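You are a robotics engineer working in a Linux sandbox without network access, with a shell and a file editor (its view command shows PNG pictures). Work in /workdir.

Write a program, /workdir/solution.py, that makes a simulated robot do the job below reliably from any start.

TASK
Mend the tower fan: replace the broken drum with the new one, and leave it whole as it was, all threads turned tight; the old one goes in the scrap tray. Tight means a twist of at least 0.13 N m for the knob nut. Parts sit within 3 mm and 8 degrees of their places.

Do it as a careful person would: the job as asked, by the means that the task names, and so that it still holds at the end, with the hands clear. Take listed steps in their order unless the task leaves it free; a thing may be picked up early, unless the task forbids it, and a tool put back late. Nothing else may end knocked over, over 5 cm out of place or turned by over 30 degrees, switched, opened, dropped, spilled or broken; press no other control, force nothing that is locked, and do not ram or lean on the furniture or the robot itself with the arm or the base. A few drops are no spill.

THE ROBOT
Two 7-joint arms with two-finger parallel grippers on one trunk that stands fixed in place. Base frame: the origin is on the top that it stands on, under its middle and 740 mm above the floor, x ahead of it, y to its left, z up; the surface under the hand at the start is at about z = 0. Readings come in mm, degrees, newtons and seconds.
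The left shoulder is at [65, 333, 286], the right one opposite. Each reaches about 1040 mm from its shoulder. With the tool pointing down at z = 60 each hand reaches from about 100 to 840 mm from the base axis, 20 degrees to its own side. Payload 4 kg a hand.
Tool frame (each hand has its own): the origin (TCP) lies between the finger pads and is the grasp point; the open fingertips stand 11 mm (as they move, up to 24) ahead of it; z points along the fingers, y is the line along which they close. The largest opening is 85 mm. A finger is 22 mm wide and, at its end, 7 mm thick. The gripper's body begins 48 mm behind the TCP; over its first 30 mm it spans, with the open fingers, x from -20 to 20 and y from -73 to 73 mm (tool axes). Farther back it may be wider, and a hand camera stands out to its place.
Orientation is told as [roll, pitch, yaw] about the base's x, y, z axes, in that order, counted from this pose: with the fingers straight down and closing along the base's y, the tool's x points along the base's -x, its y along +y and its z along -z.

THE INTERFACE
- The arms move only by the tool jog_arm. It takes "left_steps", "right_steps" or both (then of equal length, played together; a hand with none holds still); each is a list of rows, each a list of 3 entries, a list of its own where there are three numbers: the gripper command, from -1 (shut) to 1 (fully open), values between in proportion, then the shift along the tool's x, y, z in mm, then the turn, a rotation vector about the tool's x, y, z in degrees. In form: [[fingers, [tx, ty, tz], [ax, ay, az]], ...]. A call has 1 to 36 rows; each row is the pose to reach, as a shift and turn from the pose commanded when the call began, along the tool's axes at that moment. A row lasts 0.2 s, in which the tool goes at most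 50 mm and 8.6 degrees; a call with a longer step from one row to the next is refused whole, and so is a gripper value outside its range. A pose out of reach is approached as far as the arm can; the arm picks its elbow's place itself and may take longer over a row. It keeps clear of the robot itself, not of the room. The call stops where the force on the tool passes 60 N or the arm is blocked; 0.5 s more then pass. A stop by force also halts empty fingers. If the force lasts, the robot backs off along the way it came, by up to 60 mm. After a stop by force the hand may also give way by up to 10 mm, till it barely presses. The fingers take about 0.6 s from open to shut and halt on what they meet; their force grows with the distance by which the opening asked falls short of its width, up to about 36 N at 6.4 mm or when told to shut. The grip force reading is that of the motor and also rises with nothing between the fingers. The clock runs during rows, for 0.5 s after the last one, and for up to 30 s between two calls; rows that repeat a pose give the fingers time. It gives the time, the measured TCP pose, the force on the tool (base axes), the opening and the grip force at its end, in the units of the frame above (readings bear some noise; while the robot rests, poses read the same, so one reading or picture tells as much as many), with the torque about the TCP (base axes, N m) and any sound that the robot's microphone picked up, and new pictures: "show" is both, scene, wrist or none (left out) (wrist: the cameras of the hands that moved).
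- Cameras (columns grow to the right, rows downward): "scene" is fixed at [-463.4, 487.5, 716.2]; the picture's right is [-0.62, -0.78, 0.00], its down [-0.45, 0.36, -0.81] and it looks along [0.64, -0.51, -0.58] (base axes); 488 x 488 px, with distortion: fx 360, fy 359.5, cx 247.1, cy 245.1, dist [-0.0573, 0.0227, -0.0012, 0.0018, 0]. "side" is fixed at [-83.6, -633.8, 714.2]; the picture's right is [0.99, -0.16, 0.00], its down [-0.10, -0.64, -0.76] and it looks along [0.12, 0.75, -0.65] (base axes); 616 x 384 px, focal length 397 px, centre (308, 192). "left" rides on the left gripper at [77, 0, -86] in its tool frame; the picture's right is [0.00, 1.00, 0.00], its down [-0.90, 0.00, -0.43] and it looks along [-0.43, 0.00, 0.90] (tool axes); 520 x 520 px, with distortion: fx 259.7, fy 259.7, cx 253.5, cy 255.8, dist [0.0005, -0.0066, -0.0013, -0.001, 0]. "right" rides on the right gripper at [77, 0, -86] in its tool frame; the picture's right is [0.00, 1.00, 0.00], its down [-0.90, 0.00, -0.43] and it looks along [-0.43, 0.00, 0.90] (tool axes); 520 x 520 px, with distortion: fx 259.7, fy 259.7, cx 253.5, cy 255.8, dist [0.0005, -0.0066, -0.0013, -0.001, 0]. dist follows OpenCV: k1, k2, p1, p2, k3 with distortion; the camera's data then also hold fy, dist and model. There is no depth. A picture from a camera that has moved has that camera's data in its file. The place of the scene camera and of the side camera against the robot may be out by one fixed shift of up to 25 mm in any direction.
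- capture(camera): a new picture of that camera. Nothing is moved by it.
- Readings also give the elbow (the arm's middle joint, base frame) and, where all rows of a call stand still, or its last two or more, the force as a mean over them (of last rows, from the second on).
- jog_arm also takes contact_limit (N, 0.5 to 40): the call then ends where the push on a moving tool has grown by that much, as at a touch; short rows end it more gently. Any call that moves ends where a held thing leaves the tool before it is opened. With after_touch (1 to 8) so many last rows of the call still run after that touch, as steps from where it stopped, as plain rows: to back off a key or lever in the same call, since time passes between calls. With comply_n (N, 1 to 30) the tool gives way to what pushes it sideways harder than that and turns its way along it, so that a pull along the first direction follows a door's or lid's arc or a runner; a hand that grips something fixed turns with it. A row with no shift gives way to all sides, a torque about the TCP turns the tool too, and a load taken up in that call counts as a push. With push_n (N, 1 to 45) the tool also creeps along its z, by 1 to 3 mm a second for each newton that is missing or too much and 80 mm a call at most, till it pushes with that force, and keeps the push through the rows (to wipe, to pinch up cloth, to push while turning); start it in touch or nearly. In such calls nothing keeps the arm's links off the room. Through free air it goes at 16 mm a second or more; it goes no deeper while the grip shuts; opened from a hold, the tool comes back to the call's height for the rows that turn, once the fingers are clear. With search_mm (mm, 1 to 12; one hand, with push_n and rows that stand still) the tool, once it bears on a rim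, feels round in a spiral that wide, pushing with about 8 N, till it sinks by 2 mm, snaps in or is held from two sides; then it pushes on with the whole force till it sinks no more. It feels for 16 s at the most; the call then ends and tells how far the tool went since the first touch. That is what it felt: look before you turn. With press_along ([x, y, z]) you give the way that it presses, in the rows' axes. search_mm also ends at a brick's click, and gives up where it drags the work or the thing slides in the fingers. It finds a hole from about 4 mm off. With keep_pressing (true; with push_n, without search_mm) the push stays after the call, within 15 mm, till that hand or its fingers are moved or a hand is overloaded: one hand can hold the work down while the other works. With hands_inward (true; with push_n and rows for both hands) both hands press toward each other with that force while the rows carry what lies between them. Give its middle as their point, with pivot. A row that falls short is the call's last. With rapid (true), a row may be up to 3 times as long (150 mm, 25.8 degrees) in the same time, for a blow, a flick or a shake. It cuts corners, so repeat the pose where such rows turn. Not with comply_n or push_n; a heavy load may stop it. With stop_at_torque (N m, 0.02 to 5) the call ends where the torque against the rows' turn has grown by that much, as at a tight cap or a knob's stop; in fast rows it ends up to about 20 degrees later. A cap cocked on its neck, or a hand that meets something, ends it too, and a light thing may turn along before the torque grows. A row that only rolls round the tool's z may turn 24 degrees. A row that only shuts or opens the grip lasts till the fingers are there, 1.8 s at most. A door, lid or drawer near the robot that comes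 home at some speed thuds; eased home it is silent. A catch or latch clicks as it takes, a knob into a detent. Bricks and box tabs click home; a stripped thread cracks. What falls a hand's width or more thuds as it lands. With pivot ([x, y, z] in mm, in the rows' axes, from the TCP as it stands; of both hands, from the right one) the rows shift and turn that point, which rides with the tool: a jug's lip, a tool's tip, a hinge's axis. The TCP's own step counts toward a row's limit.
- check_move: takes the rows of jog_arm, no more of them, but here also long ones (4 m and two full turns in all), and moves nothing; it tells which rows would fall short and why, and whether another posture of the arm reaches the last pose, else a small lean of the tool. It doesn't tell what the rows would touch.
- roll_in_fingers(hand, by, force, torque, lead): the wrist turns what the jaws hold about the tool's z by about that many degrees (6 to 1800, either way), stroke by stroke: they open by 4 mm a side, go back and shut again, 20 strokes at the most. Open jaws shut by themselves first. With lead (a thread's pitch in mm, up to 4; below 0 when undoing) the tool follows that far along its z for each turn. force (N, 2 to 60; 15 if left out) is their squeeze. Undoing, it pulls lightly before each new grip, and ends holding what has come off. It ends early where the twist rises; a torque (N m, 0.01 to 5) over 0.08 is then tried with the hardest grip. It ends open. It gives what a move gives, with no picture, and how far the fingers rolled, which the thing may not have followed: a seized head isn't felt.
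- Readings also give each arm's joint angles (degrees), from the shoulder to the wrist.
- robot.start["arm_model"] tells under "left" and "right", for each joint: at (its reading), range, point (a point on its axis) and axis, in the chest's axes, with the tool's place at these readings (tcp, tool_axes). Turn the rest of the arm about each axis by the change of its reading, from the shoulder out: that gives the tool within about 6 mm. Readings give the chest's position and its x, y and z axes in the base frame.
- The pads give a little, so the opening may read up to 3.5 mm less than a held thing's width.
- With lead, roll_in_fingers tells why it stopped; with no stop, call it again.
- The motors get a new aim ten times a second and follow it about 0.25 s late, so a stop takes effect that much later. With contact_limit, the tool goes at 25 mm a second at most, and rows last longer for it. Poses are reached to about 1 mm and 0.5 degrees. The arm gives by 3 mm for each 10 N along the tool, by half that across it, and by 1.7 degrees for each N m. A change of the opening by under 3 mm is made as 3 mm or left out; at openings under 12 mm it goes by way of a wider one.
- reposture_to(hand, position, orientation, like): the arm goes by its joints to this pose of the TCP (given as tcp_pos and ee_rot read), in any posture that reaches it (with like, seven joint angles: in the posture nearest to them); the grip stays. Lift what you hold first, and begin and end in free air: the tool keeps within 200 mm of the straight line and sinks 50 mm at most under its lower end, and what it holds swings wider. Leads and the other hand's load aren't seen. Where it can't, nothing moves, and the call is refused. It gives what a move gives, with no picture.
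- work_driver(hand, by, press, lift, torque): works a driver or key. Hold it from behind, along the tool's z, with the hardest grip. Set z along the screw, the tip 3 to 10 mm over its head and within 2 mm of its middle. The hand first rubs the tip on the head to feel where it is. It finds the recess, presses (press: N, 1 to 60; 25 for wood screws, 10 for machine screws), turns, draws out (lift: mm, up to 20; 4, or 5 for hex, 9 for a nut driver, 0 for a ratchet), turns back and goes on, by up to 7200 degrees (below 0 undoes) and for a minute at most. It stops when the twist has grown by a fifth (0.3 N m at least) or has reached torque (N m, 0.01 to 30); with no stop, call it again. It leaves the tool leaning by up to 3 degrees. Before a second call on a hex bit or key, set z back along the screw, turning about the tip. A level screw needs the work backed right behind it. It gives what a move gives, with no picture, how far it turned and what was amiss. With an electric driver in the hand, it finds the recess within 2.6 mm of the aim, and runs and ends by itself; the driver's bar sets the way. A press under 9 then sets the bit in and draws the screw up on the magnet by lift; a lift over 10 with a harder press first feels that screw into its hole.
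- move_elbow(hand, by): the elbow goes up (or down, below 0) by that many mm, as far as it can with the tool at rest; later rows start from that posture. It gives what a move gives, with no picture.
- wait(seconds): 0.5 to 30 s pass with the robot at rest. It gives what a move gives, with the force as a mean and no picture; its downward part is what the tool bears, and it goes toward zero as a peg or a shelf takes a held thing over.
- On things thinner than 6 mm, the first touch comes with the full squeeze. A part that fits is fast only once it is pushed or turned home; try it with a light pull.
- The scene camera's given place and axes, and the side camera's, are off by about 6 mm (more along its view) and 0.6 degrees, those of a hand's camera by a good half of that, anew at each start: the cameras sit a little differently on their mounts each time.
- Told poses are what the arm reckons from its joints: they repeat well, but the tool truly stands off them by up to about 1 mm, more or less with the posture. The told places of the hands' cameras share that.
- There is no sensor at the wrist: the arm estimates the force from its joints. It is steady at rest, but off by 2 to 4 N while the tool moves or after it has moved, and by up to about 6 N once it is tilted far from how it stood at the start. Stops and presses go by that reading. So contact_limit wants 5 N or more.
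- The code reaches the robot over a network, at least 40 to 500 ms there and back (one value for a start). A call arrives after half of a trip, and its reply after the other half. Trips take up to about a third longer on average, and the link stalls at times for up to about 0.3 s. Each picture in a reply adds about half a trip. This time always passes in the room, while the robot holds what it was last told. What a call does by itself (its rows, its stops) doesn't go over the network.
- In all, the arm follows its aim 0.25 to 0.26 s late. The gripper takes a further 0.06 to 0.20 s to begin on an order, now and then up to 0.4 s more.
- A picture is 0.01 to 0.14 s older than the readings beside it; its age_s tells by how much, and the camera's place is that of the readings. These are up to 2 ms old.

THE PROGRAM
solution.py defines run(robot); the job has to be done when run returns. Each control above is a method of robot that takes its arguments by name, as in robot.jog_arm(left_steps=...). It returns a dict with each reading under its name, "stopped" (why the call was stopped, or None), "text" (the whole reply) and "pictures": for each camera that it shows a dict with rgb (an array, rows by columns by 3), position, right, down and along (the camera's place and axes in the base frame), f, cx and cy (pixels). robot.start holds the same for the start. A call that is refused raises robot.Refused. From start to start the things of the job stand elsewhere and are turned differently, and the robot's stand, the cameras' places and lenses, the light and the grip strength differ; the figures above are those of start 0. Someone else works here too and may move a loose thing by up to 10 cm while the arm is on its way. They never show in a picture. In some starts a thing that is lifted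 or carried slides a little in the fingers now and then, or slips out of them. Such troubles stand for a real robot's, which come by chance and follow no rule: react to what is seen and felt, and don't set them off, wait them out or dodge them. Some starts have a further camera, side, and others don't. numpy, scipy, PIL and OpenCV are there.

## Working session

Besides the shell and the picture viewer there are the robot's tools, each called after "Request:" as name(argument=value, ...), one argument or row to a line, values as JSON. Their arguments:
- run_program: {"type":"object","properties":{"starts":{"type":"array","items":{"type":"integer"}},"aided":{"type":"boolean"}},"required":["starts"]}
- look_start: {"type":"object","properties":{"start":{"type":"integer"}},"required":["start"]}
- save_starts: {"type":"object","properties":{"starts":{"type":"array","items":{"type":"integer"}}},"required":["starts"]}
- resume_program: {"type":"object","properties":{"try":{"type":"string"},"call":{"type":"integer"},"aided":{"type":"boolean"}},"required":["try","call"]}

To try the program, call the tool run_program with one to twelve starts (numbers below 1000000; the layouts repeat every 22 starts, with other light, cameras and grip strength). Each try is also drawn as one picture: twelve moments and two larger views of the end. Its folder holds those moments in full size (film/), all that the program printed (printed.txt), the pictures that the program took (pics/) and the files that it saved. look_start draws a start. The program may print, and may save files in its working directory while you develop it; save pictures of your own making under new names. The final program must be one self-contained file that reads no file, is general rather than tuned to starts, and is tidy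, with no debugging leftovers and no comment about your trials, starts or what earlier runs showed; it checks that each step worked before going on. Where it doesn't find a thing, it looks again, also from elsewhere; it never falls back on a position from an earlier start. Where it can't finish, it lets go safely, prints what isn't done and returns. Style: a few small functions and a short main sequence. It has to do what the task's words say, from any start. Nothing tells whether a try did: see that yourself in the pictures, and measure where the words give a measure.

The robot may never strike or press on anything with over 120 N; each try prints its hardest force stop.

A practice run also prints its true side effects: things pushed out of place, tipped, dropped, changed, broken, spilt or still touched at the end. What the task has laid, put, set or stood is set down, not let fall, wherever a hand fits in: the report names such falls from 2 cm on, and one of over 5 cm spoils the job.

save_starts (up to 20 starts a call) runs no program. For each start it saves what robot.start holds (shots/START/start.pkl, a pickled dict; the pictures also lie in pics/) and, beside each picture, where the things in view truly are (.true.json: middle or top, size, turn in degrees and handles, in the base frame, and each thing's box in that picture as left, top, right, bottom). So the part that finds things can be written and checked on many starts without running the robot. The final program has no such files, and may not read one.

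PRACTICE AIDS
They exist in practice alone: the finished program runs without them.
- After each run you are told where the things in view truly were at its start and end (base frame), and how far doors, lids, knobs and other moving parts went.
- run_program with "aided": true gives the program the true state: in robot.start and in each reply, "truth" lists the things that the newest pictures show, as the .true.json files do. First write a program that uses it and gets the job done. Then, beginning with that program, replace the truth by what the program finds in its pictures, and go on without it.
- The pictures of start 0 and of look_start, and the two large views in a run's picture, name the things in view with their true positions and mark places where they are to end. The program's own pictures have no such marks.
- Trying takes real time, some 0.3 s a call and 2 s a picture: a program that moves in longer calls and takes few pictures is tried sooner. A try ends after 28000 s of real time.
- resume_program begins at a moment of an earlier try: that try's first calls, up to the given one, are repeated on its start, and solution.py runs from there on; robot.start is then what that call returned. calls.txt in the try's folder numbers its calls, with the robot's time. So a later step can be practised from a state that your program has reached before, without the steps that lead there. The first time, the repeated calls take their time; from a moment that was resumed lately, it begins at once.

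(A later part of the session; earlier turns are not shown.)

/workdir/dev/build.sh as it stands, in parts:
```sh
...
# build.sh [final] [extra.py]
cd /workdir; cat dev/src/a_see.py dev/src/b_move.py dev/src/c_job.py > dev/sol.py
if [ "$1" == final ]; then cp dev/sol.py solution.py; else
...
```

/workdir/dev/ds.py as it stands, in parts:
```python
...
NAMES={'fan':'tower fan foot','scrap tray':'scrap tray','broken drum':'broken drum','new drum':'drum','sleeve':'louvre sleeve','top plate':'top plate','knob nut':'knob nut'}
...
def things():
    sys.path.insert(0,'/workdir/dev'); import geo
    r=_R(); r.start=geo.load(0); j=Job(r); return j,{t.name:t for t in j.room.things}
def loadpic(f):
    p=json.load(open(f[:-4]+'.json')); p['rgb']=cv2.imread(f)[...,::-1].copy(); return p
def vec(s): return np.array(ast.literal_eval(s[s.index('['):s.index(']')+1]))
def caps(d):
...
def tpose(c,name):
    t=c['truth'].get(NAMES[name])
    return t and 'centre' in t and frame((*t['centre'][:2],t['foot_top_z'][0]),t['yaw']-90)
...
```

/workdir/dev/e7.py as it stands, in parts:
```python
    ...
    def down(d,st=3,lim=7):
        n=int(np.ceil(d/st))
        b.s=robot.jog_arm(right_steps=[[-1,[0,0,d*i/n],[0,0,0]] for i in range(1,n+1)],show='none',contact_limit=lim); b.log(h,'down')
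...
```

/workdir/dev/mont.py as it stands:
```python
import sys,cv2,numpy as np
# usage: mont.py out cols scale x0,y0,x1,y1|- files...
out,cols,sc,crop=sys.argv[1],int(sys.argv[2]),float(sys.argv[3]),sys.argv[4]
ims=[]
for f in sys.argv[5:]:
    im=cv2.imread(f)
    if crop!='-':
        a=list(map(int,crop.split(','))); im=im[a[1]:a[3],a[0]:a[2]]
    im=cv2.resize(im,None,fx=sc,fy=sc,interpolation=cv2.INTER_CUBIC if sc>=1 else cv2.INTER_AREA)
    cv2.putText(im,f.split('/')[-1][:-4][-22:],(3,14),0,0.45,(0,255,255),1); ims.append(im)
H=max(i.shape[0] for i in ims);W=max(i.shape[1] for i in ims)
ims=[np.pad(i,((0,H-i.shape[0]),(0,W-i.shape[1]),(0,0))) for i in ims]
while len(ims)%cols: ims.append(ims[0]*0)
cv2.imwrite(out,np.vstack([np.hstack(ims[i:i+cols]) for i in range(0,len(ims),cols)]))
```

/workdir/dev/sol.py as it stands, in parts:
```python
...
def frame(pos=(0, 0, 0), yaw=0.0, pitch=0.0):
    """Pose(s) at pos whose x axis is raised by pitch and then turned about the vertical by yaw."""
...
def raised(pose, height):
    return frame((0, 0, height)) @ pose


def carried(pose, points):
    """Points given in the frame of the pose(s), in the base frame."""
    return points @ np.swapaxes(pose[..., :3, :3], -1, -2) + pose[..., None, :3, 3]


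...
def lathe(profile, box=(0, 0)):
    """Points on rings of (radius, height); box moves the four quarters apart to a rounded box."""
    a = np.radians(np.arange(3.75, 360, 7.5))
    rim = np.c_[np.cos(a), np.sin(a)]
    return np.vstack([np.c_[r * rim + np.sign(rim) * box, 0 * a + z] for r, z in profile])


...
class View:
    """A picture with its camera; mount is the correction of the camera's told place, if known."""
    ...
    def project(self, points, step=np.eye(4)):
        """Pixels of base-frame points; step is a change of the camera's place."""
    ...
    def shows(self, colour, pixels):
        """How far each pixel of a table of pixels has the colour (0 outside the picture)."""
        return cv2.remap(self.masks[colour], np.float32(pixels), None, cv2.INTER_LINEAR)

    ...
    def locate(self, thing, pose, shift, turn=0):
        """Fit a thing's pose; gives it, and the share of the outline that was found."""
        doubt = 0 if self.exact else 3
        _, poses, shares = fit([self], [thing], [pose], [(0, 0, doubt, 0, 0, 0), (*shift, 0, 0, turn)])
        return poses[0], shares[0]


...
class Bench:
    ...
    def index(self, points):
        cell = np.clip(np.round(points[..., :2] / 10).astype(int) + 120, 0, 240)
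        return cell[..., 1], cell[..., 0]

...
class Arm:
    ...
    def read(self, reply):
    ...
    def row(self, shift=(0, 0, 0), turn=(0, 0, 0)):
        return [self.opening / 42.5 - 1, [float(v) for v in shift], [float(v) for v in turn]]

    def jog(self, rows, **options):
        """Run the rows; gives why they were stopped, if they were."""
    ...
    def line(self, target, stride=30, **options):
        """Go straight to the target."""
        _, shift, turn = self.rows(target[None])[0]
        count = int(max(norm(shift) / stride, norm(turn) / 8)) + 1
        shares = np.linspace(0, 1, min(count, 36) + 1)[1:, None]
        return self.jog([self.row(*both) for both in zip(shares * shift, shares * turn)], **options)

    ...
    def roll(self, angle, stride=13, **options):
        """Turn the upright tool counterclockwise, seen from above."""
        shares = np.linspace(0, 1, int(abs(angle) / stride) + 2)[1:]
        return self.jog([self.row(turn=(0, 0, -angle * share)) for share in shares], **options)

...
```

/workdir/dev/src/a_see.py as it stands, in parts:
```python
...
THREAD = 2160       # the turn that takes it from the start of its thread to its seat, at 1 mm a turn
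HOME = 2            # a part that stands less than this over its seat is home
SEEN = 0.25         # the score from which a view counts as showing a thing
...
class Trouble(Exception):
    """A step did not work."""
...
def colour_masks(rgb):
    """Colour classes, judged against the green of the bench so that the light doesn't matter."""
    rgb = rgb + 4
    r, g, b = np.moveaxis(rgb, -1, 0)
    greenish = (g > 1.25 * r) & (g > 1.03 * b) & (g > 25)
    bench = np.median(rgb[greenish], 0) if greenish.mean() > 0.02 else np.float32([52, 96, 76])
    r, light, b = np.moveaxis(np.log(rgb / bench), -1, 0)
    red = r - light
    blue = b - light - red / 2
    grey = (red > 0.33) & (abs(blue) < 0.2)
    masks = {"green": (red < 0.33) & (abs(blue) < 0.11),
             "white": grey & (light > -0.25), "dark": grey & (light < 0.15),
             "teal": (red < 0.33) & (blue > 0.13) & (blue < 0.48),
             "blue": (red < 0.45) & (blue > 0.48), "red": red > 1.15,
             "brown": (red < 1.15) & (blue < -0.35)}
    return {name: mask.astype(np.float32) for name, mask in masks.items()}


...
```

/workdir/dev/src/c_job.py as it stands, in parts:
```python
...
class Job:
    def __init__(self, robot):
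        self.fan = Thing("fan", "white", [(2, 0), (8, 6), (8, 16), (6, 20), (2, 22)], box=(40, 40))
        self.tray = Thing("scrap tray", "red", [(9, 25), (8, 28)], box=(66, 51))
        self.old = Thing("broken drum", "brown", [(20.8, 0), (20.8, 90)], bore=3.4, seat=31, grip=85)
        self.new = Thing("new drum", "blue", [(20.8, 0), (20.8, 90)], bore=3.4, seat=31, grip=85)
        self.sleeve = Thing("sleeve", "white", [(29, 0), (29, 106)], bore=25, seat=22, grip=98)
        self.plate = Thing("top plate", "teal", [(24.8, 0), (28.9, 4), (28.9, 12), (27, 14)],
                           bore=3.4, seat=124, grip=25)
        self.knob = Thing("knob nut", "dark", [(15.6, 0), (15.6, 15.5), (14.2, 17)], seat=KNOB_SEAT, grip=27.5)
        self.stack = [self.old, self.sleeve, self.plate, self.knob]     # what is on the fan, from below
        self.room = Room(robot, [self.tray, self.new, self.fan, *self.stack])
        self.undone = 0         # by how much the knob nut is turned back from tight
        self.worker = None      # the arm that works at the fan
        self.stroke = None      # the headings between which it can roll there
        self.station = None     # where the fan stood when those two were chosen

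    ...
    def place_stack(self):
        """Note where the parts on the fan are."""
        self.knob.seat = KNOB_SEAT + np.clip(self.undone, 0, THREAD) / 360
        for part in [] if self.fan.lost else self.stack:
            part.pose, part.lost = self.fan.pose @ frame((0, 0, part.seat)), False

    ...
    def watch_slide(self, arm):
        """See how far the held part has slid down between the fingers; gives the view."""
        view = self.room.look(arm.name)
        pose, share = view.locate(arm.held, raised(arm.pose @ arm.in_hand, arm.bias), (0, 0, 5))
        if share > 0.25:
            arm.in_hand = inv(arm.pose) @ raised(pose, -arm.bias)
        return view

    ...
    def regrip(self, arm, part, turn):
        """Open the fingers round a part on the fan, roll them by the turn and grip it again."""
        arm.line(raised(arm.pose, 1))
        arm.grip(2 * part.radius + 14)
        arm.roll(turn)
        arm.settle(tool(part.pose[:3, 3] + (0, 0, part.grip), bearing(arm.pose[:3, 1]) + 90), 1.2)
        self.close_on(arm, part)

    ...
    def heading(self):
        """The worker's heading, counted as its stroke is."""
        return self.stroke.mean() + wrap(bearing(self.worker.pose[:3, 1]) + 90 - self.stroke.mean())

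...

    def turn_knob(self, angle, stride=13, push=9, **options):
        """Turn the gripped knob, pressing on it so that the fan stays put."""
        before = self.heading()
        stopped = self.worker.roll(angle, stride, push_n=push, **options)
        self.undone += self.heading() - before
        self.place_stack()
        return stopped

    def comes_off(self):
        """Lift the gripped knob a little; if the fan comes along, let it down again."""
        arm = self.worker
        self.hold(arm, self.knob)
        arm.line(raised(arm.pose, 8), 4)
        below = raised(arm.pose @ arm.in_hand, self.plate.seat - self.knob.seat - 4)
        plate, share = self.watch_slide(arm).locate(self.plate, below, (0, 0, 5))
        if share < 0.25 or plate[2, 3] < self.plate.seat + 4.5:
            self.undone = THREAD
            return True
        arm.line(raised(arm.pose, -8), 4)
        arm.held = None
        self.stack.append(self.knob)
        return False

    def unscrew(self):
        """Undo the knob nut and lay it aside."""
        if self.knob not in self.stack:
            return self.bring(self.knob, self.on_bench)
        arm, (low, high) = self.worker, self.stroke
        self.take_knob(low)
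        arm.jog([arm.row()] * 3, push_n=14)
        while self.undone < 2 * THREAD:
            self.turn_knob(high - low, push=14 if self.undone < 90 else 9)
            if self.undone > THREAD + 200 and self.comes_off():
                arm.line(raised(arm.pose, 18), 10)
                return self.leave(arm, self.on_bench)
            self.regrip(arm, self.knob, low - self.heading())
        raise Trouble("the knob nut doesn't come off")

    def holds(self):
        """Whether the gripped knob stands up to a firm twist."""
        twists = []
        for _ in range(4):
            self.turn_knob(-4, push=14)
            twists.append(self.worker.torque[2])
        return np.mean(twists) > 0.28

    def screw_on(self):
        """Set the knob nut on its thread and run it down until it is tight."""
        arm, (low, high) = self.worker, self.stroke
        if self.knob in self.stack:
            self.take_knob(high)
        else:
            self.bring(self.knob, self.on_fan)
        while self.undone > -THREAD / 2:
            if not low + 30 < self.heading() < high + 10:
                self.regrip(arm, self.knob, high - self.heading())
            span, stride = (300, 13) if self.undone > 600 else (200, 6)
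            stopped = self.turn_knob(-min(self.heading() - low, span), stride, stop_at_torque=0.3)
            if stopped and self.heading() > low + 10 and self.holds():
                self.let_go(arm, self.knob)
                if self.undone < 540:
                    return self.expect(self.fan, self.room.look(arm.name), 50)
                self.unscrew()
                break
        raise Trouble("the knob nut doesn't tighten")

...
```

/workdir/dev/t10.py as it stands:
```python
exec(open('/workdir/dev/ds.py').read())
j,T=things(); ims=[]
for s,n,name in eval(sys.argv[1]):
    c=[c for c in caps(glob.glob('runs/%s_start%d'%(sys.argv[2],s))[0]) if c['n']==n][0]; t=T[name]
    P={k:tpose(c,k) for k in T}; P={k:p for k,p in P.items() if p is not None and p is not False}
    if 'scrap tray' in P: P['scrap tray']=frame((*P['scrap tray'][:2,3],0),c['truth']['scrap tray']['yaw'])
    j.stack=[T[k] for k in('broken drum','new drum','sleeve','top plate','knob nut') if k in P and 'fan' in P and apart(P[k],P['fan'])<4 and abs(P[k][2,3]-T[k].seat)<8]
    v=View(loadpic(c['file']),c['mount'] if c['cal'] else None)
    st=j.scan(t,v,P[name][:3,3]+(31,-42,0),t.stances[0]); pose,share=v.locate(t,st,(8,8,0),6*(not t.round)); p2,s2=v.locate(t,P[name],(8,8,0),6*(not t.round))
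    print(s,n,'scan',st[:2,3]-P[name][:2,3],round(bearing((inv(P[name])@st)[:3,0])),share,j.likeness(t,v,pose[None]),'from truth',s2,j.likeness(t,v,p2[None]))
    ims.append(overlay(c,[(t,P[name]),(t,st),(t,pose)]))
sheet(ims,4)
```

```bash
cd /workdir
python3 - <<'E'
def sub(f,a,b):
    s=open(f).read(); assert s.count(a)==1,(f,a,s.count(a)); open(f,'w').write(s.replace(a,b))
A='dev/src/a_see.py'; C='dev/src/c_job.py'
sub(A,'''HOME = 2 ''','''SNUG = 150          # within this turn of its seat the knob nut may be stiff
FIRM = 26           # the push (N) that keeps the fan from turning along with a stiff knob nut
TIGHT = 0.38        # the twist (N m) that counts as tight, well over the noise of its reading
HOME = 2 ''')
s=open(C).read()
a=s.index('    def turn_knob(self'); b=s.index('    def comes_off(self')
s=s[:a]+'''    def turn_knob(self, angle, **options):
        """Turn the gripped knob by up to the angle; near its seat slowly, and pressing the fan down."""
        before = self.heading()
        if self.undone < SNUG:
            stopped = self.worker.roll(np.clip(angle, -160, 160), 6, push_n=FIRM, **options)
        else:
            stopped = self.worker.roll(max(angle, 40 - self.undone), push_n=9, **options)
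        self.undone += self.heading() - before
        self.place_stack()
        return stopped

'''+s[b:]
open(C,'w').write(s)
sub(C,'''        arm.jog([arm.row()] * 3, push_n=14)
''','''        arm.jog([arm.row()] * 3, push_n=FIRM)
''')
sub(C,'''            self.turn_knob(high - low, push=14 if self.undone < 90 else 9)
''','''            self.turn_knob(high - low)
''')
sub(C,'''        raise Trouble("the knob nut doesn't come off")''','''        self.undone = 0
        raise Trouble("the knob nut doesn't come off")''')
sub(C,'''            self.turn_knob(-4, push=14)
''','''            self.worker.roll(-4, push_n=FIRM)
            self.undone -= 4
''')
sub(C,"np.mean(twists) > 0.28","np.mean(twists) > TIGHT")
sub(C,'''        while self.undone > -THREAD / 2:
            if not low + 30 < self.heading() < high + 10:
                self.regrip(arm, self.knob, high - self.heading())
            span, stride = (300, 13) if self.undone > 600 else (200, 6)
            stopped = self.turn_knob(-min(self.heading() - low, span), stride, stop_at_torque=0.3)
''','''        stopped = None
        while self.undone > -THREAD / 2:
            if stopped or self.undone < SNUG or not low + 30 < self.heading() < high + 10:
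                self.regrip(arm, self.knob, high - self.heading())
            stopped = self.turn_knob(low - self.heading(), stop_at_torque=0.3)
''')
E
for s in 47 57; do echo == $s; grep -E "sight new|fit \[\('new|TROUBLE|route" runs/019_start$s/log.txt | head -22 | sed -e 's/ cpu.*//' -e 's/cost \[.*//' | cut -c1-150 | grep -v route; done
```

```text
== 47
   8.1 #6    fit [('new drum', '[48.3, -156.2, 0.0] y0.0 t0.0', 0.34)] dz0.0
   8.1 #6    fit [('new drum', '[71.0, -152.4, 20.8] y15.4 t90.0', 0.09)] dz-0.0
   8.1 #6 = sight new drum False None TRUE [49.0, -152.0] z0.0 y145.0 t0
  12.1 #9    fit [('new drum', '[220.0, -144.0, 0.0] y0.0 t0.0', 0.0)] dz0.0
  12.1 #9    fit [('new drum', '[265.0, -144.0, 20.8] y0.0 t90.0', 0.0)] dz0.0
  12.1 #9 = sight new drum False None TRUE [49.0, -152.0] z0.0 y145.0 t0
  17.4 #12    fit [('new drum', '[292.0, -384.0, 0.0] y0.0 t0.0', 0.0)] dz0.0
  17.4 #12    fit [('new drum', '[337.0, -384.0, 20.8] y0.0 t90.0', 0.0)] dz0.0
  17.4 #12 = sight new drum False None TRUE [49.0, -152.0] z0.0 y145.0 t0
  20.7 #15    fit [('new drum', '[198.3, -619.9, 0.0] y0.0 t0.0', 0.08)] dz0.1
  20.7 #15    fit [('new drum', '[229.2, -621.1, 20.8] y49.2 t90.0', 0.12)] dz0.0
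  20.7 #15 = sight new drum False None TRUE [49.0, -152.0] z0.0 y145.0 t0
  31.2 #21    fit [('new drum', '[-20.0, -72.0, 0.0] y0.0 t0.0', 0.0)] dz0.0
  31.2 #21    fit [('new drum', '[25.0, -72.0, 20.8] y0.0 t90.0', 0.0)] dz0.0
  31.2 #21 = sight new drum False None TRUE [49.0, -152.0] z0.0 y145.0 t0
== 57
  10.3 #8    fit [('new drum', '[178.5, -311.9, 0.0] y0.0 t0.0', 0.26)] dz0.1
  10.3 #8    fit [('new drum', '[158.0, -285.8, 20.8] y84.5 t90.0', 0.07)] dz0.1
  10.3 #8 = sight new drum False None TRUE [187.0, -312.0] z0.0 y82.0 t0
  14.2 #11    fit [('new drum', '[196.0, -168.0, 0.0] y0.0 t0.0', 0.0)] dz0.0
  14.2 #11    fit [('new drum', '[241.0, -168.0, 20.8] y0.0 t90.0', 0.0)] dz0.0
  14.2 #11 = sight new drum False None TRUE [187.0, -312.0] z0.0 y82.0 t0
  20.0 #14    fit [('new drum', '[436.0, -240.0, 0.0] y0.0 t0.0', 0.0)] dz0.0
  20.0 #14    fit [('new drum', '[481.0, -240.0, 20.8] y0.0 t90.0', 0.0)] dz0.0
  20.0 #14 = sight new drum False None TRUE [187.0, -312.0] z0.0 y82.0 t0
  25.6 #18    fit [('new drum', '[340.0, 36.0, 0.0] y0.0 t0.0', 0.0)] dz0.0
  25.6 #18    fit [('new drum', '[385.0, 36.0, 20.8] y0.0 t90.0', 0.0)] dz0.0
  25.6 #18 = sight new drum False None TRUE [187.0, -312.0] z0.0 y82.0 t0
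  39.7 #25    fit [('new drum', '[-98.5, 135.0, 0.0] y0.0 t0.0', 0.17)] dz0.6
  39.7 #25    fit [('new drum', '[-91.4, 208.0, 20.8] y89.7 t90.0', 0.22)] dz0.1
  39.7 #25 = sight new drum False None TRUE [187.0, -312.0] z0.0 y82.0 t0
```

```bash
cd /workdir; cat dev/src/a_see.py dev/src/b_move.py dev/src/c_job.py > dev/sol.py; python3 dev/t10.py "[(47,6,'new drum'),(57,8,'new drum')]" 019; python3 - <<'E'
exec(open('/workdir/dev/ds.py').read())
ims=[cv2.imread('pics/m.png')[:400,:800]]
for s,n in((47,6),(57,8)):
    c=[c for c in caps('runs/019_start%d'%s) if c['n']==n][0]; ims.append(cv2.resize(cv2.imread(c['file']),(400,400),interpolation=cv2.INTER_AREA))
cv2.imwrite('pics/m.png',np.hstack(ims))
E
```

```text
47 6 scan [ 3. -3.] -55 0.3416666666666667 [0.43] from truth 0.3416666666666667 [0.32]
57 8 scan [-7.  0.] 8 0.25833333333333336 [0.31] from truth 0.058333333333333334 [0.]
```

View /workdir/pics/m.png

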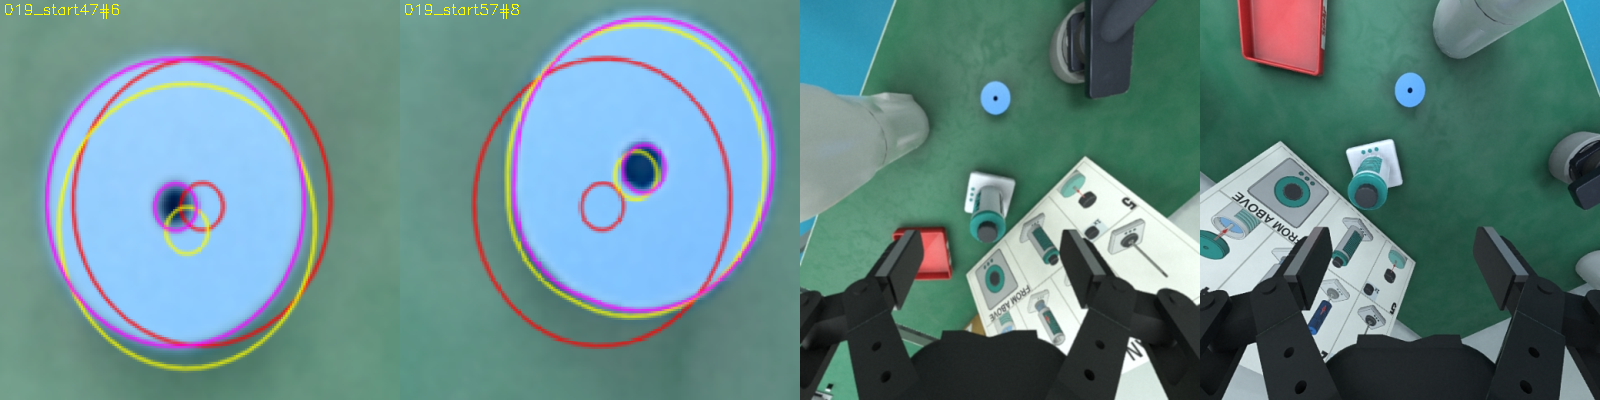

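```bash
cd /workdir; cat > dev/t11.py <<'E'
exec(open('/workdir/dev/ds.py').read())
import multiprocessing as mp; cv2.setNumThreads(1)
R={'new drum':12,'broken drum':12,'top plate':22,'knob nut':9,'fan':41,'scrap tray':45,'sleeve':27}
def one(d):
    j,T=things(); out=[]
    for c in caps(d):
        if c['cam'] not in('left','right') or not c['truth']: continue
        v=View(loadpic(c['file']),c['mount'] if c['cal'] else None); rgb=v.rgb+4
        r,g,b=np.moveaxis(rgb,-1,0); gr=(g>1.25*r)&(g>1.03*b)&(g>25); bench=np.median(rgb[gr],0)
        for n,t in T.items():
            P=tpose(c,n)
            if P is None or P is False or not any(n==a for a,b in c['sights']) or c['truth'][NAMES[n]]['tilt']>10: continue
            px=v.project(carried(P,lathe([(R[n],4 if n=='scrap tray' else t.height)])))
            if not((px>5)&(px<515)).all(): continue
            col=np.median(rgb[np.int32(px[:,1]),np.int32(px[:,0])],0); lr,l,lb=np.log(col/bench); red=lr-l
            out.append((n,red,lb-l-red/2,l,col.max(),v.shows(t.colour,px[None]).mean(),d,c['n']))
    return out
with mp.Pool(2) as Pl: O=sum(Pl.map(one,sorted(glob.glob('runs/01[6-9]_start*'))),[])
pickle.dump(O,open('/tmp/t11.pkl','wb'))
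im=np.full((700,1000,3),255,'u1'); cols=dict(zip(R,[(255,0,0),(0,100,160),(160,160,0),(0,0,0),(200,0,200),(0,0,255),(0,180,0)]))
f=lambda r,b:(int(400+r*250),int(400-b*300))
for x in(0,.33,.45,1.15): cv2.line(im,f(x,-1),f(x,2),(200,)*3)
for y in(-.35,-.2,0,.13,.2,.48): cv2.line(im,f(-2,y),f(3,y),(200,)*3)
for o in O: cv2.circle(im,f(o[1],o[2]),4 if o[4]>250 else 2,cols[o[0]],1 if o[4]>250 else -1)
cv2.imwrite('pics/m.png',im)
for n in R:
    a=np.array([o[1:6] for o in O if o[0]==n]); print(n,len(a),*[np.percentile(a[:,k],[0,3,50,97,100]) for k in(0,1,2)],'own<.6:',(a[:,4]<.6).sum())
E
python3 dev/t11.py
```

```text
new drum 94 [-0.28 -0.21 -0.04  0.15  0.47] [-0.07  0.44  0.66  0.81  0.87] [-0.87  0.07  0.36  0.55  0.56] own<.6: 9
broken drum 115 [0.6  0.63 0.75 0.82 0.83] [-0.66 -0.64 -0.57 -0.42 -0.37] [0.16 0.24 0.46 0.65 0.75] own<.6: 0
top plate 67 [-0.58 -0.53 -0.39  0.03  0.14] [0.15 0.2  0.39 0.44 0.47] [0.27 0.3  0.46 0.65 0.7 ] own<.6: 0
knob nut 64 [0.46 0.47 0.53 0.58 0.6 ] [-0.03 -0.02 -0.    0.02  0.02] [-0.6  -0.54 -0.27 -0.    0.07] own<.6: 0
fan 579 [0.18 0.4  0.55 0.6  0.63] [-0.09 -0.04 -0.02  0.04  0.13] [0.36 0.47 0.65 0.85 0.95] own<.6: 63
scrap tray 132 [1.12 1.21 1.44 1.65 1.75] [-0.71 -0.6  -0.5  -0.4  -0.36] [-0.66 -0.6  -0.34 -0.07  0.07] own<.6: 4
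sleeve 98 [0.5  0.51 0.56 0.61 0.63] [-0.1  -0.06 -0.02  0.01  0.01] [0.62 0.63 0.81 0.96 1.01] own<.6: 0
```

View /workdir/pics/m.png

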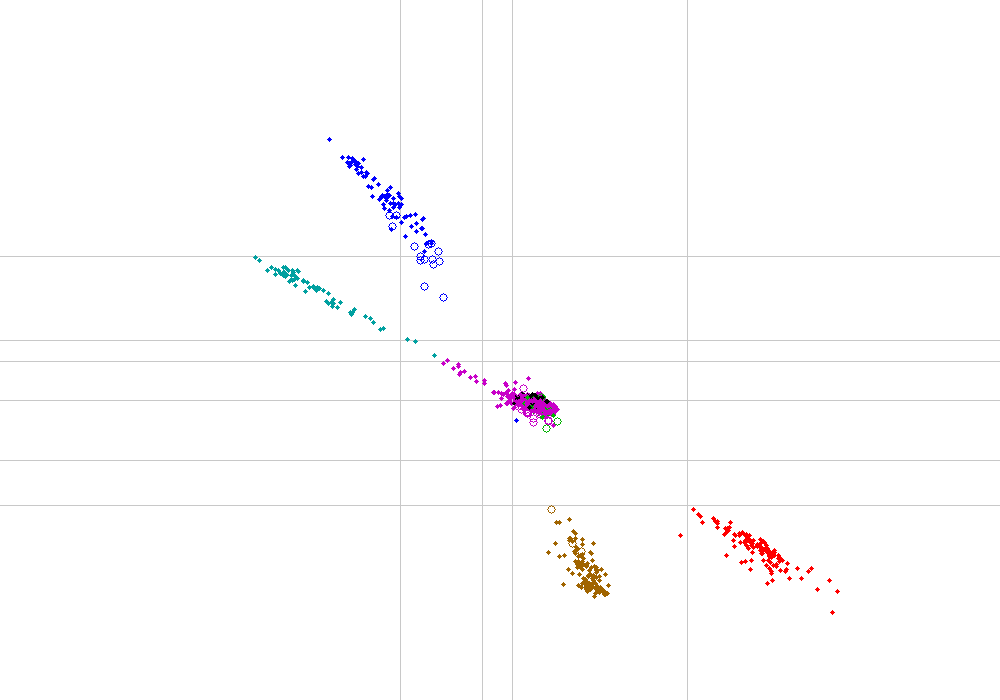

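```bash
cd /workdir; python3 - <<'E'
A='dev/src/a_see.py'; s=open(A).read()
a=s.index('    grey = (red > 0.33)'); b=s.index('    return {name: mask.astype')
s=s[:a]+'''    hue = np.degrees(np.arctan2(blue, red - 0.55))      # the same for a colour and its highlights
    grey = (red > 0.33) & (red < 0.95) & (abs(blue) < 0.2)
    masks = {"green": (red < 0.33) & (abs(blue) < 0.11),
             "white": grey & (light > -0.25), "dark": grey & (light < 0.15),
             "teal": (blue > 0.12) & (hue > 147), "blue": (blue > 0.2) & (hue > 105) & (hue < 147),
             "red": (red > 0.95) & (hue > -52), "brown": (blue < -0.22) & (hue < -52)}
'''+s[b:]
open(A,'w').write(s)
E
n=$(grep "TROUBLE in fit_on" runs/019_start47/log.txt | awk '{print substr($2,2)}'); W=200 dev/lg 019 47 $((n-24)) $((n+8)) | grep -v -E "route|fit \[" | cut -c1-200 | tail -42
```

```text
 376.2 #215 = hold new drum [48.8,-151.8,0] y-0.0 t0.0 inhand [-0.7,0.1,85.4] y129.8 t0.2 TRUE [49,-152] z0.0 y145.0 t0
 378.0 #216 jog_ l 4 ([0,0.2,-50.3],[-0,-0,0]) -> [48.3,-152.1,135.3] [0.2,0.1,-50.1] F [-0.2,0,-2.8] Tz -0.14 w 42.0 
 378.0 #216 > hold_over left on_fan
 381.4 #218 jog_ l 8 ([-155.3,110.6,-117.7],[0,0,-17]) -> [232.4,-200.4,254.6] [0.2,-0.2,-32.9] F [0.4,1,-0.9] Tz -0.03 w 42.0 
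 381.4 #219 = watch_slide new drum [233.4,-200.6,171.5] y17.3 t0.2 inhand [-0.7,0.1,83.1] y129.8 t0.2 TRUE [234,-201] z169.0 y163.0 t0
 381.4 #219 = sight fan True [232.5,-200.4,0] y67.2 t0.0 TRUE [233,-201] z0.0 y-23.0 t0
 381.4 #219 > fit_on left 
 382.6 #220 jog_ l 1 ([0.6,-0.4,16.9],[-0,0,-0]) -> [231.5,-200,237.5] [0.2,-0.2,-32.9] F [-0.2,0,-0.7] Tz 0.04 w 42.0 
 383.4 #221 jog_ l 1 ([-0.1,-0.1,3.6],[0,0,0]) -> [231.3,-199.8,232.5] [0.2,-0.2,-32.9] F [0,0.9,-0.9] Tz 0.12 w 42.0 
 384.3 #222 jog_ l 1 ([-0.3,-0.1,-0.5],[0,0,0]) -> [231.3,-199.9,234] [0.2,-0.2,-32.9] F [0.2,1,-0.6] Tz 0.05 w 42.0 
 385.1 #223 jog_ l 1 ([-0.2,-0.1,0.1],[0,0,0]) -> [231.3,-201,233.9] [0.3,0.3,-32.9] F [-0.5,1.3,-0.1] Tz 0.01 w 42.0 
 391.1 #224 jog_ l 26 {'contact_limit': 7} ([-0.2,-1,125.6],[-0,0,-0]) -> [231.8,-201,116.3] [0.3,0.3,-32.9] F [-0.6,1.3,-1.3] Tz 0.06 w 42.0 STOP stopped in row 26 (left hand): the force on the tool 
 391.1 #225 = watch_slide new drum [232.3,-200.7,33.5] y17.3 t0.3 inhand [-0.7,0.1,82.8] y129.8 t0.2 TRUE [233,-201] z31.0 y163.0 t1
 391.1 #225 = lower new drum 2.5
 408.6 #226 jog_ l 2 {'push_n': 8,'search_mm': 3} ([0,0,0],[0,0,0]) -> [233.7,-197.5,116.3] [0.1,0.2,-31.3] F [3.7,3.7,6.5] Tz 0.03 w 42.0 ['the left tool went since the first touch: [2,3.6,0]']
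 409.8 #227 jog_ l 1 {'contact_limit': 7} ([-0,-0,4.1],[0,-0,0]) -> [233.7,-197.1,116.2] [0,0.1,-32] F [0.6,1.6,-1.5] Tz 0.07 w 42.0 STOP stopped in row 1 (left hand): the force on the tool changed by
 409.8 #228 = watch_slide new drum [234.2,-197.3,33.5] y18.2 t0.2 inhand [-0.7,0.1,82.7] y129.8 t0.2 TRUE [235,-197] z31.0 y163.0 t0
 409.8 #228 = lower new drum 2.5
 427.3 #229 jog_ l 2 {'push_n': 8,'search_mm': 3} ([0,0,0],[0,0,0]) -> [234.1,-193.4,116.2] [-0.1,-0.5,-29.4] F [5.3,0.7,6.3] Tz 0.0 w 42.0 ['the left tool went since the first touch: [0.4,3.7,0]']
 428.4 #230 jog_ l 1 {'contact_limit': 7} ([0.1,0,4.1],[0,0,-0]) -> [234.2,-193.5,116.2] [-0.2,-0.5,-30] F [0.6,1.8,-1] Tz 0.03 w 42.0 STOP stopped in row 1 (left hand): the force on the tool changed 
 428.4 #231 = watch_slide new drum [235.3,-194.3,33.6] y20.2 t0.6 inhand [-0.7,0.1,82.6] y129.8 t0.2 TRUE [235,-194] z31.0 y165.0 t0
 428.4 #231 = lower new drum 2.6
 442.9 #232 jog_ l 2 {'push_n': 8,'search_mm': 3} ([0,0,0],[0,0,0]) -> [229.2,-197.9,116.6] [-0.8,-0.9,-28.7] F [3.1,-5.4,5] Tz -0.07 w 42.0 ['the left tool went since the first touch: [-5.1,-4.2,0.3]
 444.3 #233 jog_ l 1 {'contact_limit': 7} ([0.1,0.1,4.6],[-0,0,-0]) -> [229.3,-198.3,116.2] [-0.5,-1.2,-29.7] F [0.5,-0.6,-2.2] Tz -0.03 w 42.0 STOP stopped in row 1 (left hand): the force on the tool
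 444.3 #234 = watch_slide new drum [231.1,-200,33.8] y20.5 t1.4 inhand [-0.7,0.1,82.5] y129.8 t0.2 TRUE [231,-199] z31.0 y166.0 t0
 444.3 #234 = lower new drum 2.8
 447.0 #235 jog_ l 9 ([-2.8,-1.2,-134.2],[-0,0,0]) -> [228.8,-198,250.8] [-0.5,-1.2,-29.7] F [0.4,1.4,-1.4] Tz -0.15 w 42.0 
 447.0 #235 ! TROUBLE in fit_on the new drum doesn't go home
 447.0 #235 > take_stock
 447.0 #235 > hold_over left on_bench
 454.0 #237 jog_ l 7 ([161,-33.6,115],[-0,1,20]) -> [73.9,-149.8,132.2] [0,0,-50] F [-0.3,1.7,-1.8] Tz 0.02 w 42.0 
 454.0 #238 = watch_slide new drum [74.4,-150.2,45.9] y0.2 t0.2 inhand [-0.7,0.1,86.3] y129.8 t0.2 TRUE [75,-150] z47.0 y145.0 t1
 454.0 #238 > set_down left 
 455.1 #239 jog_ l 1 ([-0,0.1,11],[-0,-0,0]) -> [75,-149.5,120.7] [0,0,-50] F [0,0.7,-1.4] Tz 0.06 w 42.0 
 457.7 #240 jog_ l 9 {'contact_limit': 7} ([-0.2,0.4,40.7],[0,0,-0]) -> [74.3,-149.2,85.5] [0,0,-50] F [-0.5,1.4,-1.1] Tz 0.02 w 42.0 STOP stopped in row 9 (left hand): the force on the tool changed b
 457.7 #240 = lower new drum -0.8
 458.9 #241 jog_ l 1 ([0,0,0],[0,0,0]) -> [75.1,-149.8,85.6] [0,0,-50] F [-0.5,0.5,-1] Tz -0.02 w 65.5 
 460.2 #242 jog_ l 3 ([-0.6,0.1,-70.1],[0,0,-0]) -> [75.4,-149.9,155.8] [0,-0.1,-50] F [-0.6,2.1,-1] Tz -0.12 w 65.5 
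 460.2 #243 = sight new drum True [74.1,-148.6,0] y0.0 t0.0 TRUE [75,-149] z0.0 y145.0 t0
 460.2 #243 > bring new drum on_fan
 460.2 #243 = plan new drum cost 0.0 left [0,0,85] y130.0 t0.0
 460.2 #243 > approach left new drum 
```

```bash
cd /workdir; python3 - <<'E'
import re,glob,numpy as np,collections
D=collections.defaultdict(list); Lw=collections.defaultdict(list)
for d in sorted(glob.glob('runs/019_start*')):
    prev=''
    for l in open(d+'/log.txt'):
        m=re.search(r'#(\d+) = watch_slide (.*?) \[.*?, .*?, (.*?)\] .*inhand \[.*?, .*?, (.*?)\].*TRUE .* z(\S+)',l)
        if m: D[m[2]].append((round(float(m[3])-float(m[5]),1),d[-2:],m[1]))
        if '> fit_on' in l or '> set_down' in l: prev=l.split()[3]
        m=re.search(r'= lower (.*) (\S+) cpu',l)
        if m: Lw[m[1],prev].append(float(m[2]))
for k,v in D.items(): print(k,len(v),np.percentile([x[0] for x in v],[0,10,50,90,100]).round(1),sorted(v,key=lambda x:-abs(x[0]))[:3])
for k,v in Lw.items(): print(k,v)
E
python3 dev/mont.py pics/m.png 3 1 - $(python3 - <<'E'
exec(open('/workdir/dev/ds.py').read())
print(*[c['file'] for c in caps('runs/019_start47') if c['n'] in(215,219,225)])
E
)
```

```text
knob nut 45 [-1.3 -0.5 -0.2  0.8  2.3] [(2.3, '52', '137'), (1.5, '57', '158'), (1.4, '47', '342')]
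top plate 23 [-0.9 -0.4  0.1  0.4  1. ] [(1.0, '55', '118'), (-0.9, '60', '203'), (0.8, '55', '240')]
sleeve 26 [-0.8 -0.3  0.3  0.8  1.8] [(1.8, '55', '136'), (1.3, '55', '221'), (0.9, '60', '119')]
broken drum 24 [-1.2 -0.7  0.4  3.   4.2] [(4.2, '57', '210'), (4.0, '57', '213'), (3.8, '57', '215')]
new drum 21 [-1.1 -0.3  0.7  2.7  3.2] [(3.2, '57', '257'), (2.8, '47', '234'), (2.7, '47', '278')]
('knob nut', 'set_down') [0.1, -0.5, 0.1, -1.5, -1.0, 5.6, 5.7, 1.5, 0.1, -0.1, -0.7, -0.1, -0.4]
('top plate', 'set_down') [0.2, 0.4, 0.0, -0.8, -0.7, 0.0, -0.7, 0.2, -0.6, 0.3, 0.1, 1.3]
('sleeve', 'set_down') [0.5, 0.4, 0.6, 1.5, -0.2, 1.7, 0.1, -0.1, 0.5, 0.4, 0.8, 1.3]
('broken drum', 'set_down') [-0.4, 0.6, -0.5, -0.1, 0.1, 0.6, 0.2, -1.0, 0.2, -0.1, 0.5, 4.0, 3.8, -1.4, 0.5, -0.3, 0.3, -0.0, 0.3, -0.1, 0.2, 0.6]
('new drum', 'fit_on') [-0.8, 2.5, 2.5, 2.6, 2.8, 1.5, 0.2, -0.7, -0.4, 0.1, -0.1, -0.7, -0.5, -0.6, 0.1]
('sleeve', 'fit_on') [-0.4, 0.4, 1.3, 0.5, -0.2, 0.1, 4.2, -0.4, 0.0, -0.4, -0.2, -0.3]
('top plate', 'fit_on') [-0.0, -0.2, 0.2, -0.3, -0.5, 0.6, -0.6, 0.1, -1.2, -0.1, -0.3]
('knob nut', 'fit_on') [0.7, 1.5, 1.2, -0.0, -1.4, 0.0, 0.5, 1.2, 0.1, 0.8, 0.4]
('new drum', 'set_down') [-0.8, 1.4, -0.5]
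```

View /workdir/pics/m.png

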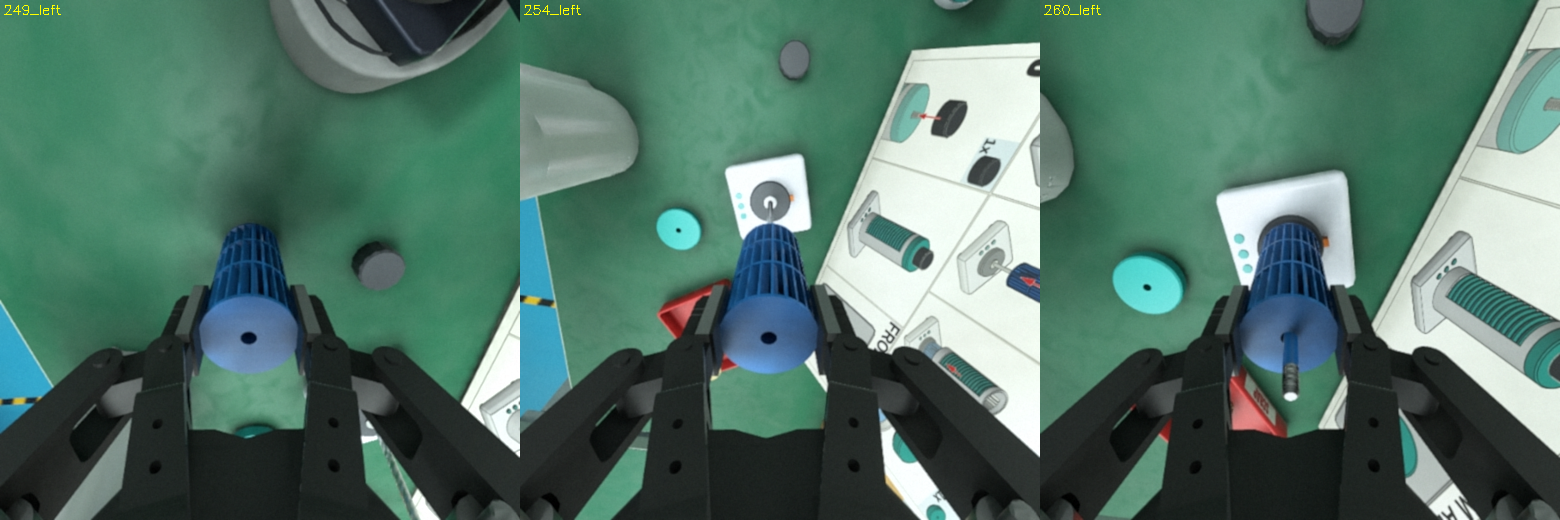

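```bash
cd /workdir; cat dev/src/a_see.py dev/src/b_move.py dev/src/c_job.py > dev/sol.py; cat > dev/t12.py <<'E'
exec(open('/workdir/dev/ds.py').read())
import multiprocessing as mp, collections; cv2.setNumThreads(1)
def one(d):
    j,T=things(); out=[]; C={c['n']:c for c in caps(d)}
    for l in open(d+'/log.txt'):
        m=re.search(r'#(\d+) = (hold|watch_slide) (.*?) (\[.*?\])',l)
        if not m: continue
        c=C[int(m[1])]; t=T[m[3]]; P=tpose(c,m[3]); v=View(loadpic(c['file']),c['mount'] if c['cal'] else None)
        if P is None or P is False: continue
        if m[2]=='hold':
            g=frame(vec(m[4])); p,s=v.locate(t,g,(3,3,4*t.tall)); bias=p[2,3]-g[2,3]; ih=inv(c['pose'])@raised(p,-bias)
        else:
            p,s=v.locate(t,raised(c['pose']@ih,bias),(0,0,5)); out.append((t.name,round(p[2,3]-bias-P[2,3],1),round((c['pose']@ih)[2,3]-P[2,3],1),round(bias,1),round(s,2),d[-2:],c['n']))
    return out
with mp.Pool(2) as Pl: O=sum(Pl.map(one,sorted(glob.glob('runs/%s_start*'%sys.argv[1]))),[])
for n in NAMES:
    v=[o[1:] for o in O if o[0]==n]
    if v: print(n,len(v),'err',np.percentile([x[0] for x in v],[0,10,50,90,100]),'bias',np.percentile([x[2] for x in v],[0,50,100]),'share',np.percentile([x[3] for x in v],[0,10,50]),*[tuple(map(str,x)) for x in sorted(v,key=lambda x:-abs(x[0]))[:3]])
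E
python3 dev/t12.py 019 | tr -d "'"
```

```text
broken drum 24 err [-1.4  -0.67  0.3   0.67  1.2 ] bias [-4.4 -0.8  1.8] share [0.38 0.49 0.69] (-1.4, -0.1, -4.4, 0.71, 57, 236) (1.2, 0.8, -0.8, 0.66, 65, 190) (-0.8, -0.5, -0.8, 0.8, 59, 161)
new drum 21 err [-0.4 -0.2  0.2  0.5  0.7] bias [-1.4 -0.4 -0.1] share [0.32 0.52 0.74] (0.7, 0.6, -0.7, 0.65, 55, 196) (0.6, -0.2, -0.4, 0.7, 47, 238) (0.5, 0.2, -1.4, 0.77, 64, 229)
sleeve 26 err [-0.8 -0.3  0.3  1.1  1.8] bias [-1.5  -0.45  0.3 ] share [0.19 0.47 0.61] (1.8, 5.4, -0.4, 0.48, 55, 136) (1.4, 0.7, -1.5, 0.19, 52, 311) (1.3, 4.0, -0.5, 0.57, 55, 221)
top plate 23 err [-0.9  -0.28  0.1   0.48  1.  ] bias [0. 0. 0.] share [0.47 0.66 0.81] (1.0, 0.8, 0.0, 0.83, 55, 118) (0.9, 0.4, 0.0, 0.84, 55, 240) (-0.9, 0.0, 0.0, 0.72, 60, 203)
knob nut 45 err [-1.3  -0.46 -0.2   0.76  2.3 ] bias [0. 0. 0.] share [0.52 0.58 0.78] (2.3, 2.0, 0.0, 0.65, 52, 137) (1.4, 0.3, 0.0, 0.84, 47, 342) (1.4, 7.4, 0.0, 0.58, 57, 158)
```

```bash
cd /workdir; python3 - <<'E'
def sub(f,a,b):
    s=open(f).read(); assert s.count(a)==1,(f,a,s.count(a)); open(f,'w').write(s.replace(a,b))
A='dev/src/a_see.py'; C='dev/src/c_job.py'
sub(A,"HOME = 2            #","HOME = 2.4          #")
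sub(C,'''        pose, share = view.locate(arm.held, raised(arm.pose @ arm.in_hand, arm.bias), (0, 0, 5))
        if share > 0.25:
''','''        before = raised(arm.pose @ arm.in_hand, arm.bias)
        pose, share = view.locate(arm.held, before, (0, 0, 5))
        if share > 0.25 and pose[2, 3] < before[2, 3]:
''')
E
grep -l "lower knob nut 5.6" runs/019*/log.txt; grep -E "lower knob|lower sleeve 4" runs/019_start{57,52,54,55}/log.txt | cut -c1-80; W=180 dev/lg 019 57 150 166 | grep -v -E "route|fit \["
```

```text
runs/019_start55/log.txt
runs/019_start57/log.txt: 333.1 #158 = lower knob nut 1.5 cpu 0.2
runs/019_start57/log.txt: 531.8 #282 = lower sleeve 4.2 cpu 0.2
runs/019_start57/log.txt: 586.9 #324 = lower knob nut 0.5 cpu 0.0
runs/019_start52/log.txt: 388.8 #196 = lower knob nut -1.5 cpu 0.0
runs/019_start52/log.txt: 637.1 #356 = lower knob nut -0.0 cpu 0.0
runs/019_start54/log.txt: 209.6 #90 = lower knob nut -1.0 cpu 0.0
runs/019_start54/log.txt: 536.9 #319 = lower knob nut -1.4 cpu 0.0
runs/019_start55/log.txt: 217.5 #97 = lower knob nut 5.6 cpu 0.1
runs/019_start55/log.txt: 219.0 #99 = lower knob nut 5.7 cpu 0.1
runs/019_start55/log.txt: 448.5 #265 = lower knob nut 0.0 cpu 0.0
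 322.4 #150 jog_ l 4 ([-0,0,-12.9],[-0,-0,0]) -> [319.8,-248,176.6] [0.1,-0.1,-101.2] F [0.4,-1.8,-1] Tz -0.09 w 31.7 
 322.4 #151 = watch_slide knob nut [319.4,-249.2,150.6] y61.8 t0.2 inhand [-1.2,-0.2,26] y17.0 t0.4 TRUE [320,-250] z151.0 y-152.0 t0
 322.4 #151 = comes_off True undone 2160
 324.1 #152 jog_ l 2 ([-0,-0.1,-17.9],[0,0,0]) -> [319.5,-248.2,195.5] [0.1,-0.1,-101.2] F [1,0.2,0.4] Tz -0.19 w 31.7 
 324.1 #152 > hold_over left on_bench
 329.2 #154 jog_ l 7 ([113.5,-67.8,118.6],[0,-0,2]) -> [274.3,-124.1,76.8] [-0.4,-0.3,-103] F [0.3,0.1,1.2] Tz -0.12 w 31.7 
 329.2 #155 = watch_slide knob nut [273.6,-125.3,50.5] y60.0 t0.7 inhand [-1.2,-0.2,26.3] y17.0 t0.4 TRUE [275,-126] z51.0 y-154.0 t1
 329.2 #155 > set_down left 
 330.6 #156 jog_ l 1 ([0.4,0.6,15.1],[-1,0,0]) -> [274.8,-123.3,61.2] [0.2,-0.1,-103.1] F [-0.8,0.7,1.5] Tz 0.01 w 31.7 
 333.1 #157 jog_ l 9 {'contact_limit': 7} ([0.3,-0.7,41],[0,0,0]) -> [275.1,-123.1,33.5] [0.2,-0.1,-103.1] F [-1.5,1.6,0.3] Tz -0.01 w 31.3 STOP stopped in row 9 (left hand): the f
 333.1 #158 = watch_slide knob nut [274.7,-124.3,1.5] y59.9 t0.1 inhand [-1.2,-0.3,32] y17.0 t0.4 TRUE [275,-126] z0.0 y-159.0 t0
 333.1 #158 = lower knob nut 1.5
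 334.7 #159 jog_ l 1 ([0,0,0],[0,0,0]) -> [275.1,-123.1,33.5] [0.2,-0.1,-103.1] F [-0.7,1.3,0.4] Tz 0.0 w 55.4 
 336.1 #160 jog_ l 3 ([0,0,-70],[0,-0,0]) -> [274.4,-123.6,104.1] [0.3,-0.2,-103.1] F [1.1,0.7,0.5] Tz -0.14 w 55.4 
 336.1 #161 = sight knob nut True [274,-124.7,0] y60.0 t0.0 TRUE [275,-126] z0.0 y-159.0 t0
 336.1 #161 > bring top plate on_bench
 336.1 #161 = plan top plate cost 0.8 left [0,0,25] y10.0 t0.0
 336.1 #161 > approach left top plate 
 340.3 #163 jog_ l 6 ([-111.9,73.1,-114.7],[0,0,5]) -> [321.3,-248.5,218.6] [0.1,0.2,-107.6] F [-1,0.9,1.2] Tz 0.06 w 82.4 
 340.3 #164 = sight fan True [320.9,-249.2,0] y68.7 t0.0 TRUE [322,-249] z0.0 y-22.0 t0
 341.7 #165 jog_ l 1 ([-0.7,0.4,24.8],[0,-0,0]) -> [320.8,-248.9,194.2] [-0.1,-0.2,-108.2] F [0.4,-0.9,0.3] Tz -0.15 w 82.4 
 344.2 #166 jog_ l 9 {'contact_limit': 8} ([-0,0.1,41.1],[-0,0,-0]) -> [320.6,-249.3,151.7] [-0.2,-0.2,-108.2] F [-0.7,-1.1,1.9] Tz 0.03 w 82.4 
```

```bash
cd /workdir; grep -B7 -A3 "TROUBLE" runs/019_start54/log.txt | grep -v -E "route|capture" | sed -e 's/ q \[[^]]*\]//' -e 's/, /,/g' | cut -c1-170
```

```text
 241.7 #114 = sight fan True [192.1,-202.9,0.0] y54.4 t0.0 TRUE [192.0,-203.0] z0.0 y-35.0 t0 cpu 0.1
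 243.1 #115    jog_ l 1  ([-0.1,0.1,25.4],[0.0,-0.0,0.0]) -> [192.2,-203.1,165.0] [0.0,0.3,-125.5] F [-0.2,-2.1,1.1] Tz -0.01 w 82.3  
 245.6 #116    jog_ l 9 {'contact_limit': 8} ([-0.0,-0.1,41.0],[-0.0,-0.0,0.0]) -> [191.4,-202.7,123.6] [0.0,0.3,-125.6] F [0.7,-0.3,0.5] Tz 0.22 w 81.9  
 246.7 #117    jog_ l 1  ([0.1,0.2,3.9],[-0.0,-0.0,0.0]) -> [192.2,-202.6,119.8] [-0.2,-0.1,-125.6] F [-0.3,-0.2,1.0] Tz 0.07 w 82.3  
 246.7 #118    fit [('sleeve','[192.5,-201.8,22.0] y54.4 t0.0',0.12)] 
 248.3 #119    jog_ l 3  ([-0.1,-0.0,-70.0],[-0.0,0.0,0.0]) -> [192.6,-202.0,189.9] [-0.2,-0.2,-125.6] F [0.1,-0.1,0.3] Tz -0.06 w 81.9  
 248.3 #119 ! TROUBLE in approach the sleeve isn't between the fingers
 249.2 #120    jog_ l 1  ([0.6,-0.1,-10.0],[0.0,-0.0,-0.0]) -> [192.7,-202.1,200.2] [-0.2,-0.2,-125.6] F [-1.2,-1.1,-0.5] Tz -0.02 w 82.3  
 249.2 #120 > take_stock
 249.2 #120 > bring sleeve on_bench
--
 334.9 #175    jog_ r 11  ([194.5,269.0,-44.9],[1.0,1.0,2.0]) -> [32.4,-548.0,136.8] [0.2,-25.2,87.5] F [-0.1,-1.2,-0.1] Tz 0.04 w 41.7  
 334.9 #176    fit [('broken drum','[33.4,-546.5,52.6] y-62.2 t0.5',0.72)] dz-3.2
 334.9 #176 = watch_slide broken drum [33.4,-546.5,54.1] y-62.2 t0.5 inhand [33.8,-1.2,75.5] y-32.7 t25.1 TRUE [32.0,-550.0] z54.0 y-152.0 t1 cpu 0.1
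 334.9 #176    fit [('scrap tray','[33.5,-546.3,0.0] y67.6 t0.0',0.78)] dz-3.7
 334.9 #176    fit [('scrap tray','[33.5,-546.3,0.0] y67.6 t0.0',0.78)] dz-3.7
 334.9 #176 = sight scrap tray False [34.2,-547.1,0.0] y67.8 t0.0 TRUE [33.0,-544.0] z0.0 y-112.0 t0 cpu 0.5
 334.9 #176 ! TROUBLE in hold_over the scrap tray isn't where it was
 337.4 #177    jog_ r 4  ([-27.0,0.2,-56.8],[-0.0,-0.0,0.0]) -> [32.1,-548.2,200.4] [0.2,-25.1,87.5] F [-1.2,-1.1,-0.5] Tz -0.1 w 41.7  
 337.4 #177 > take_stock
```

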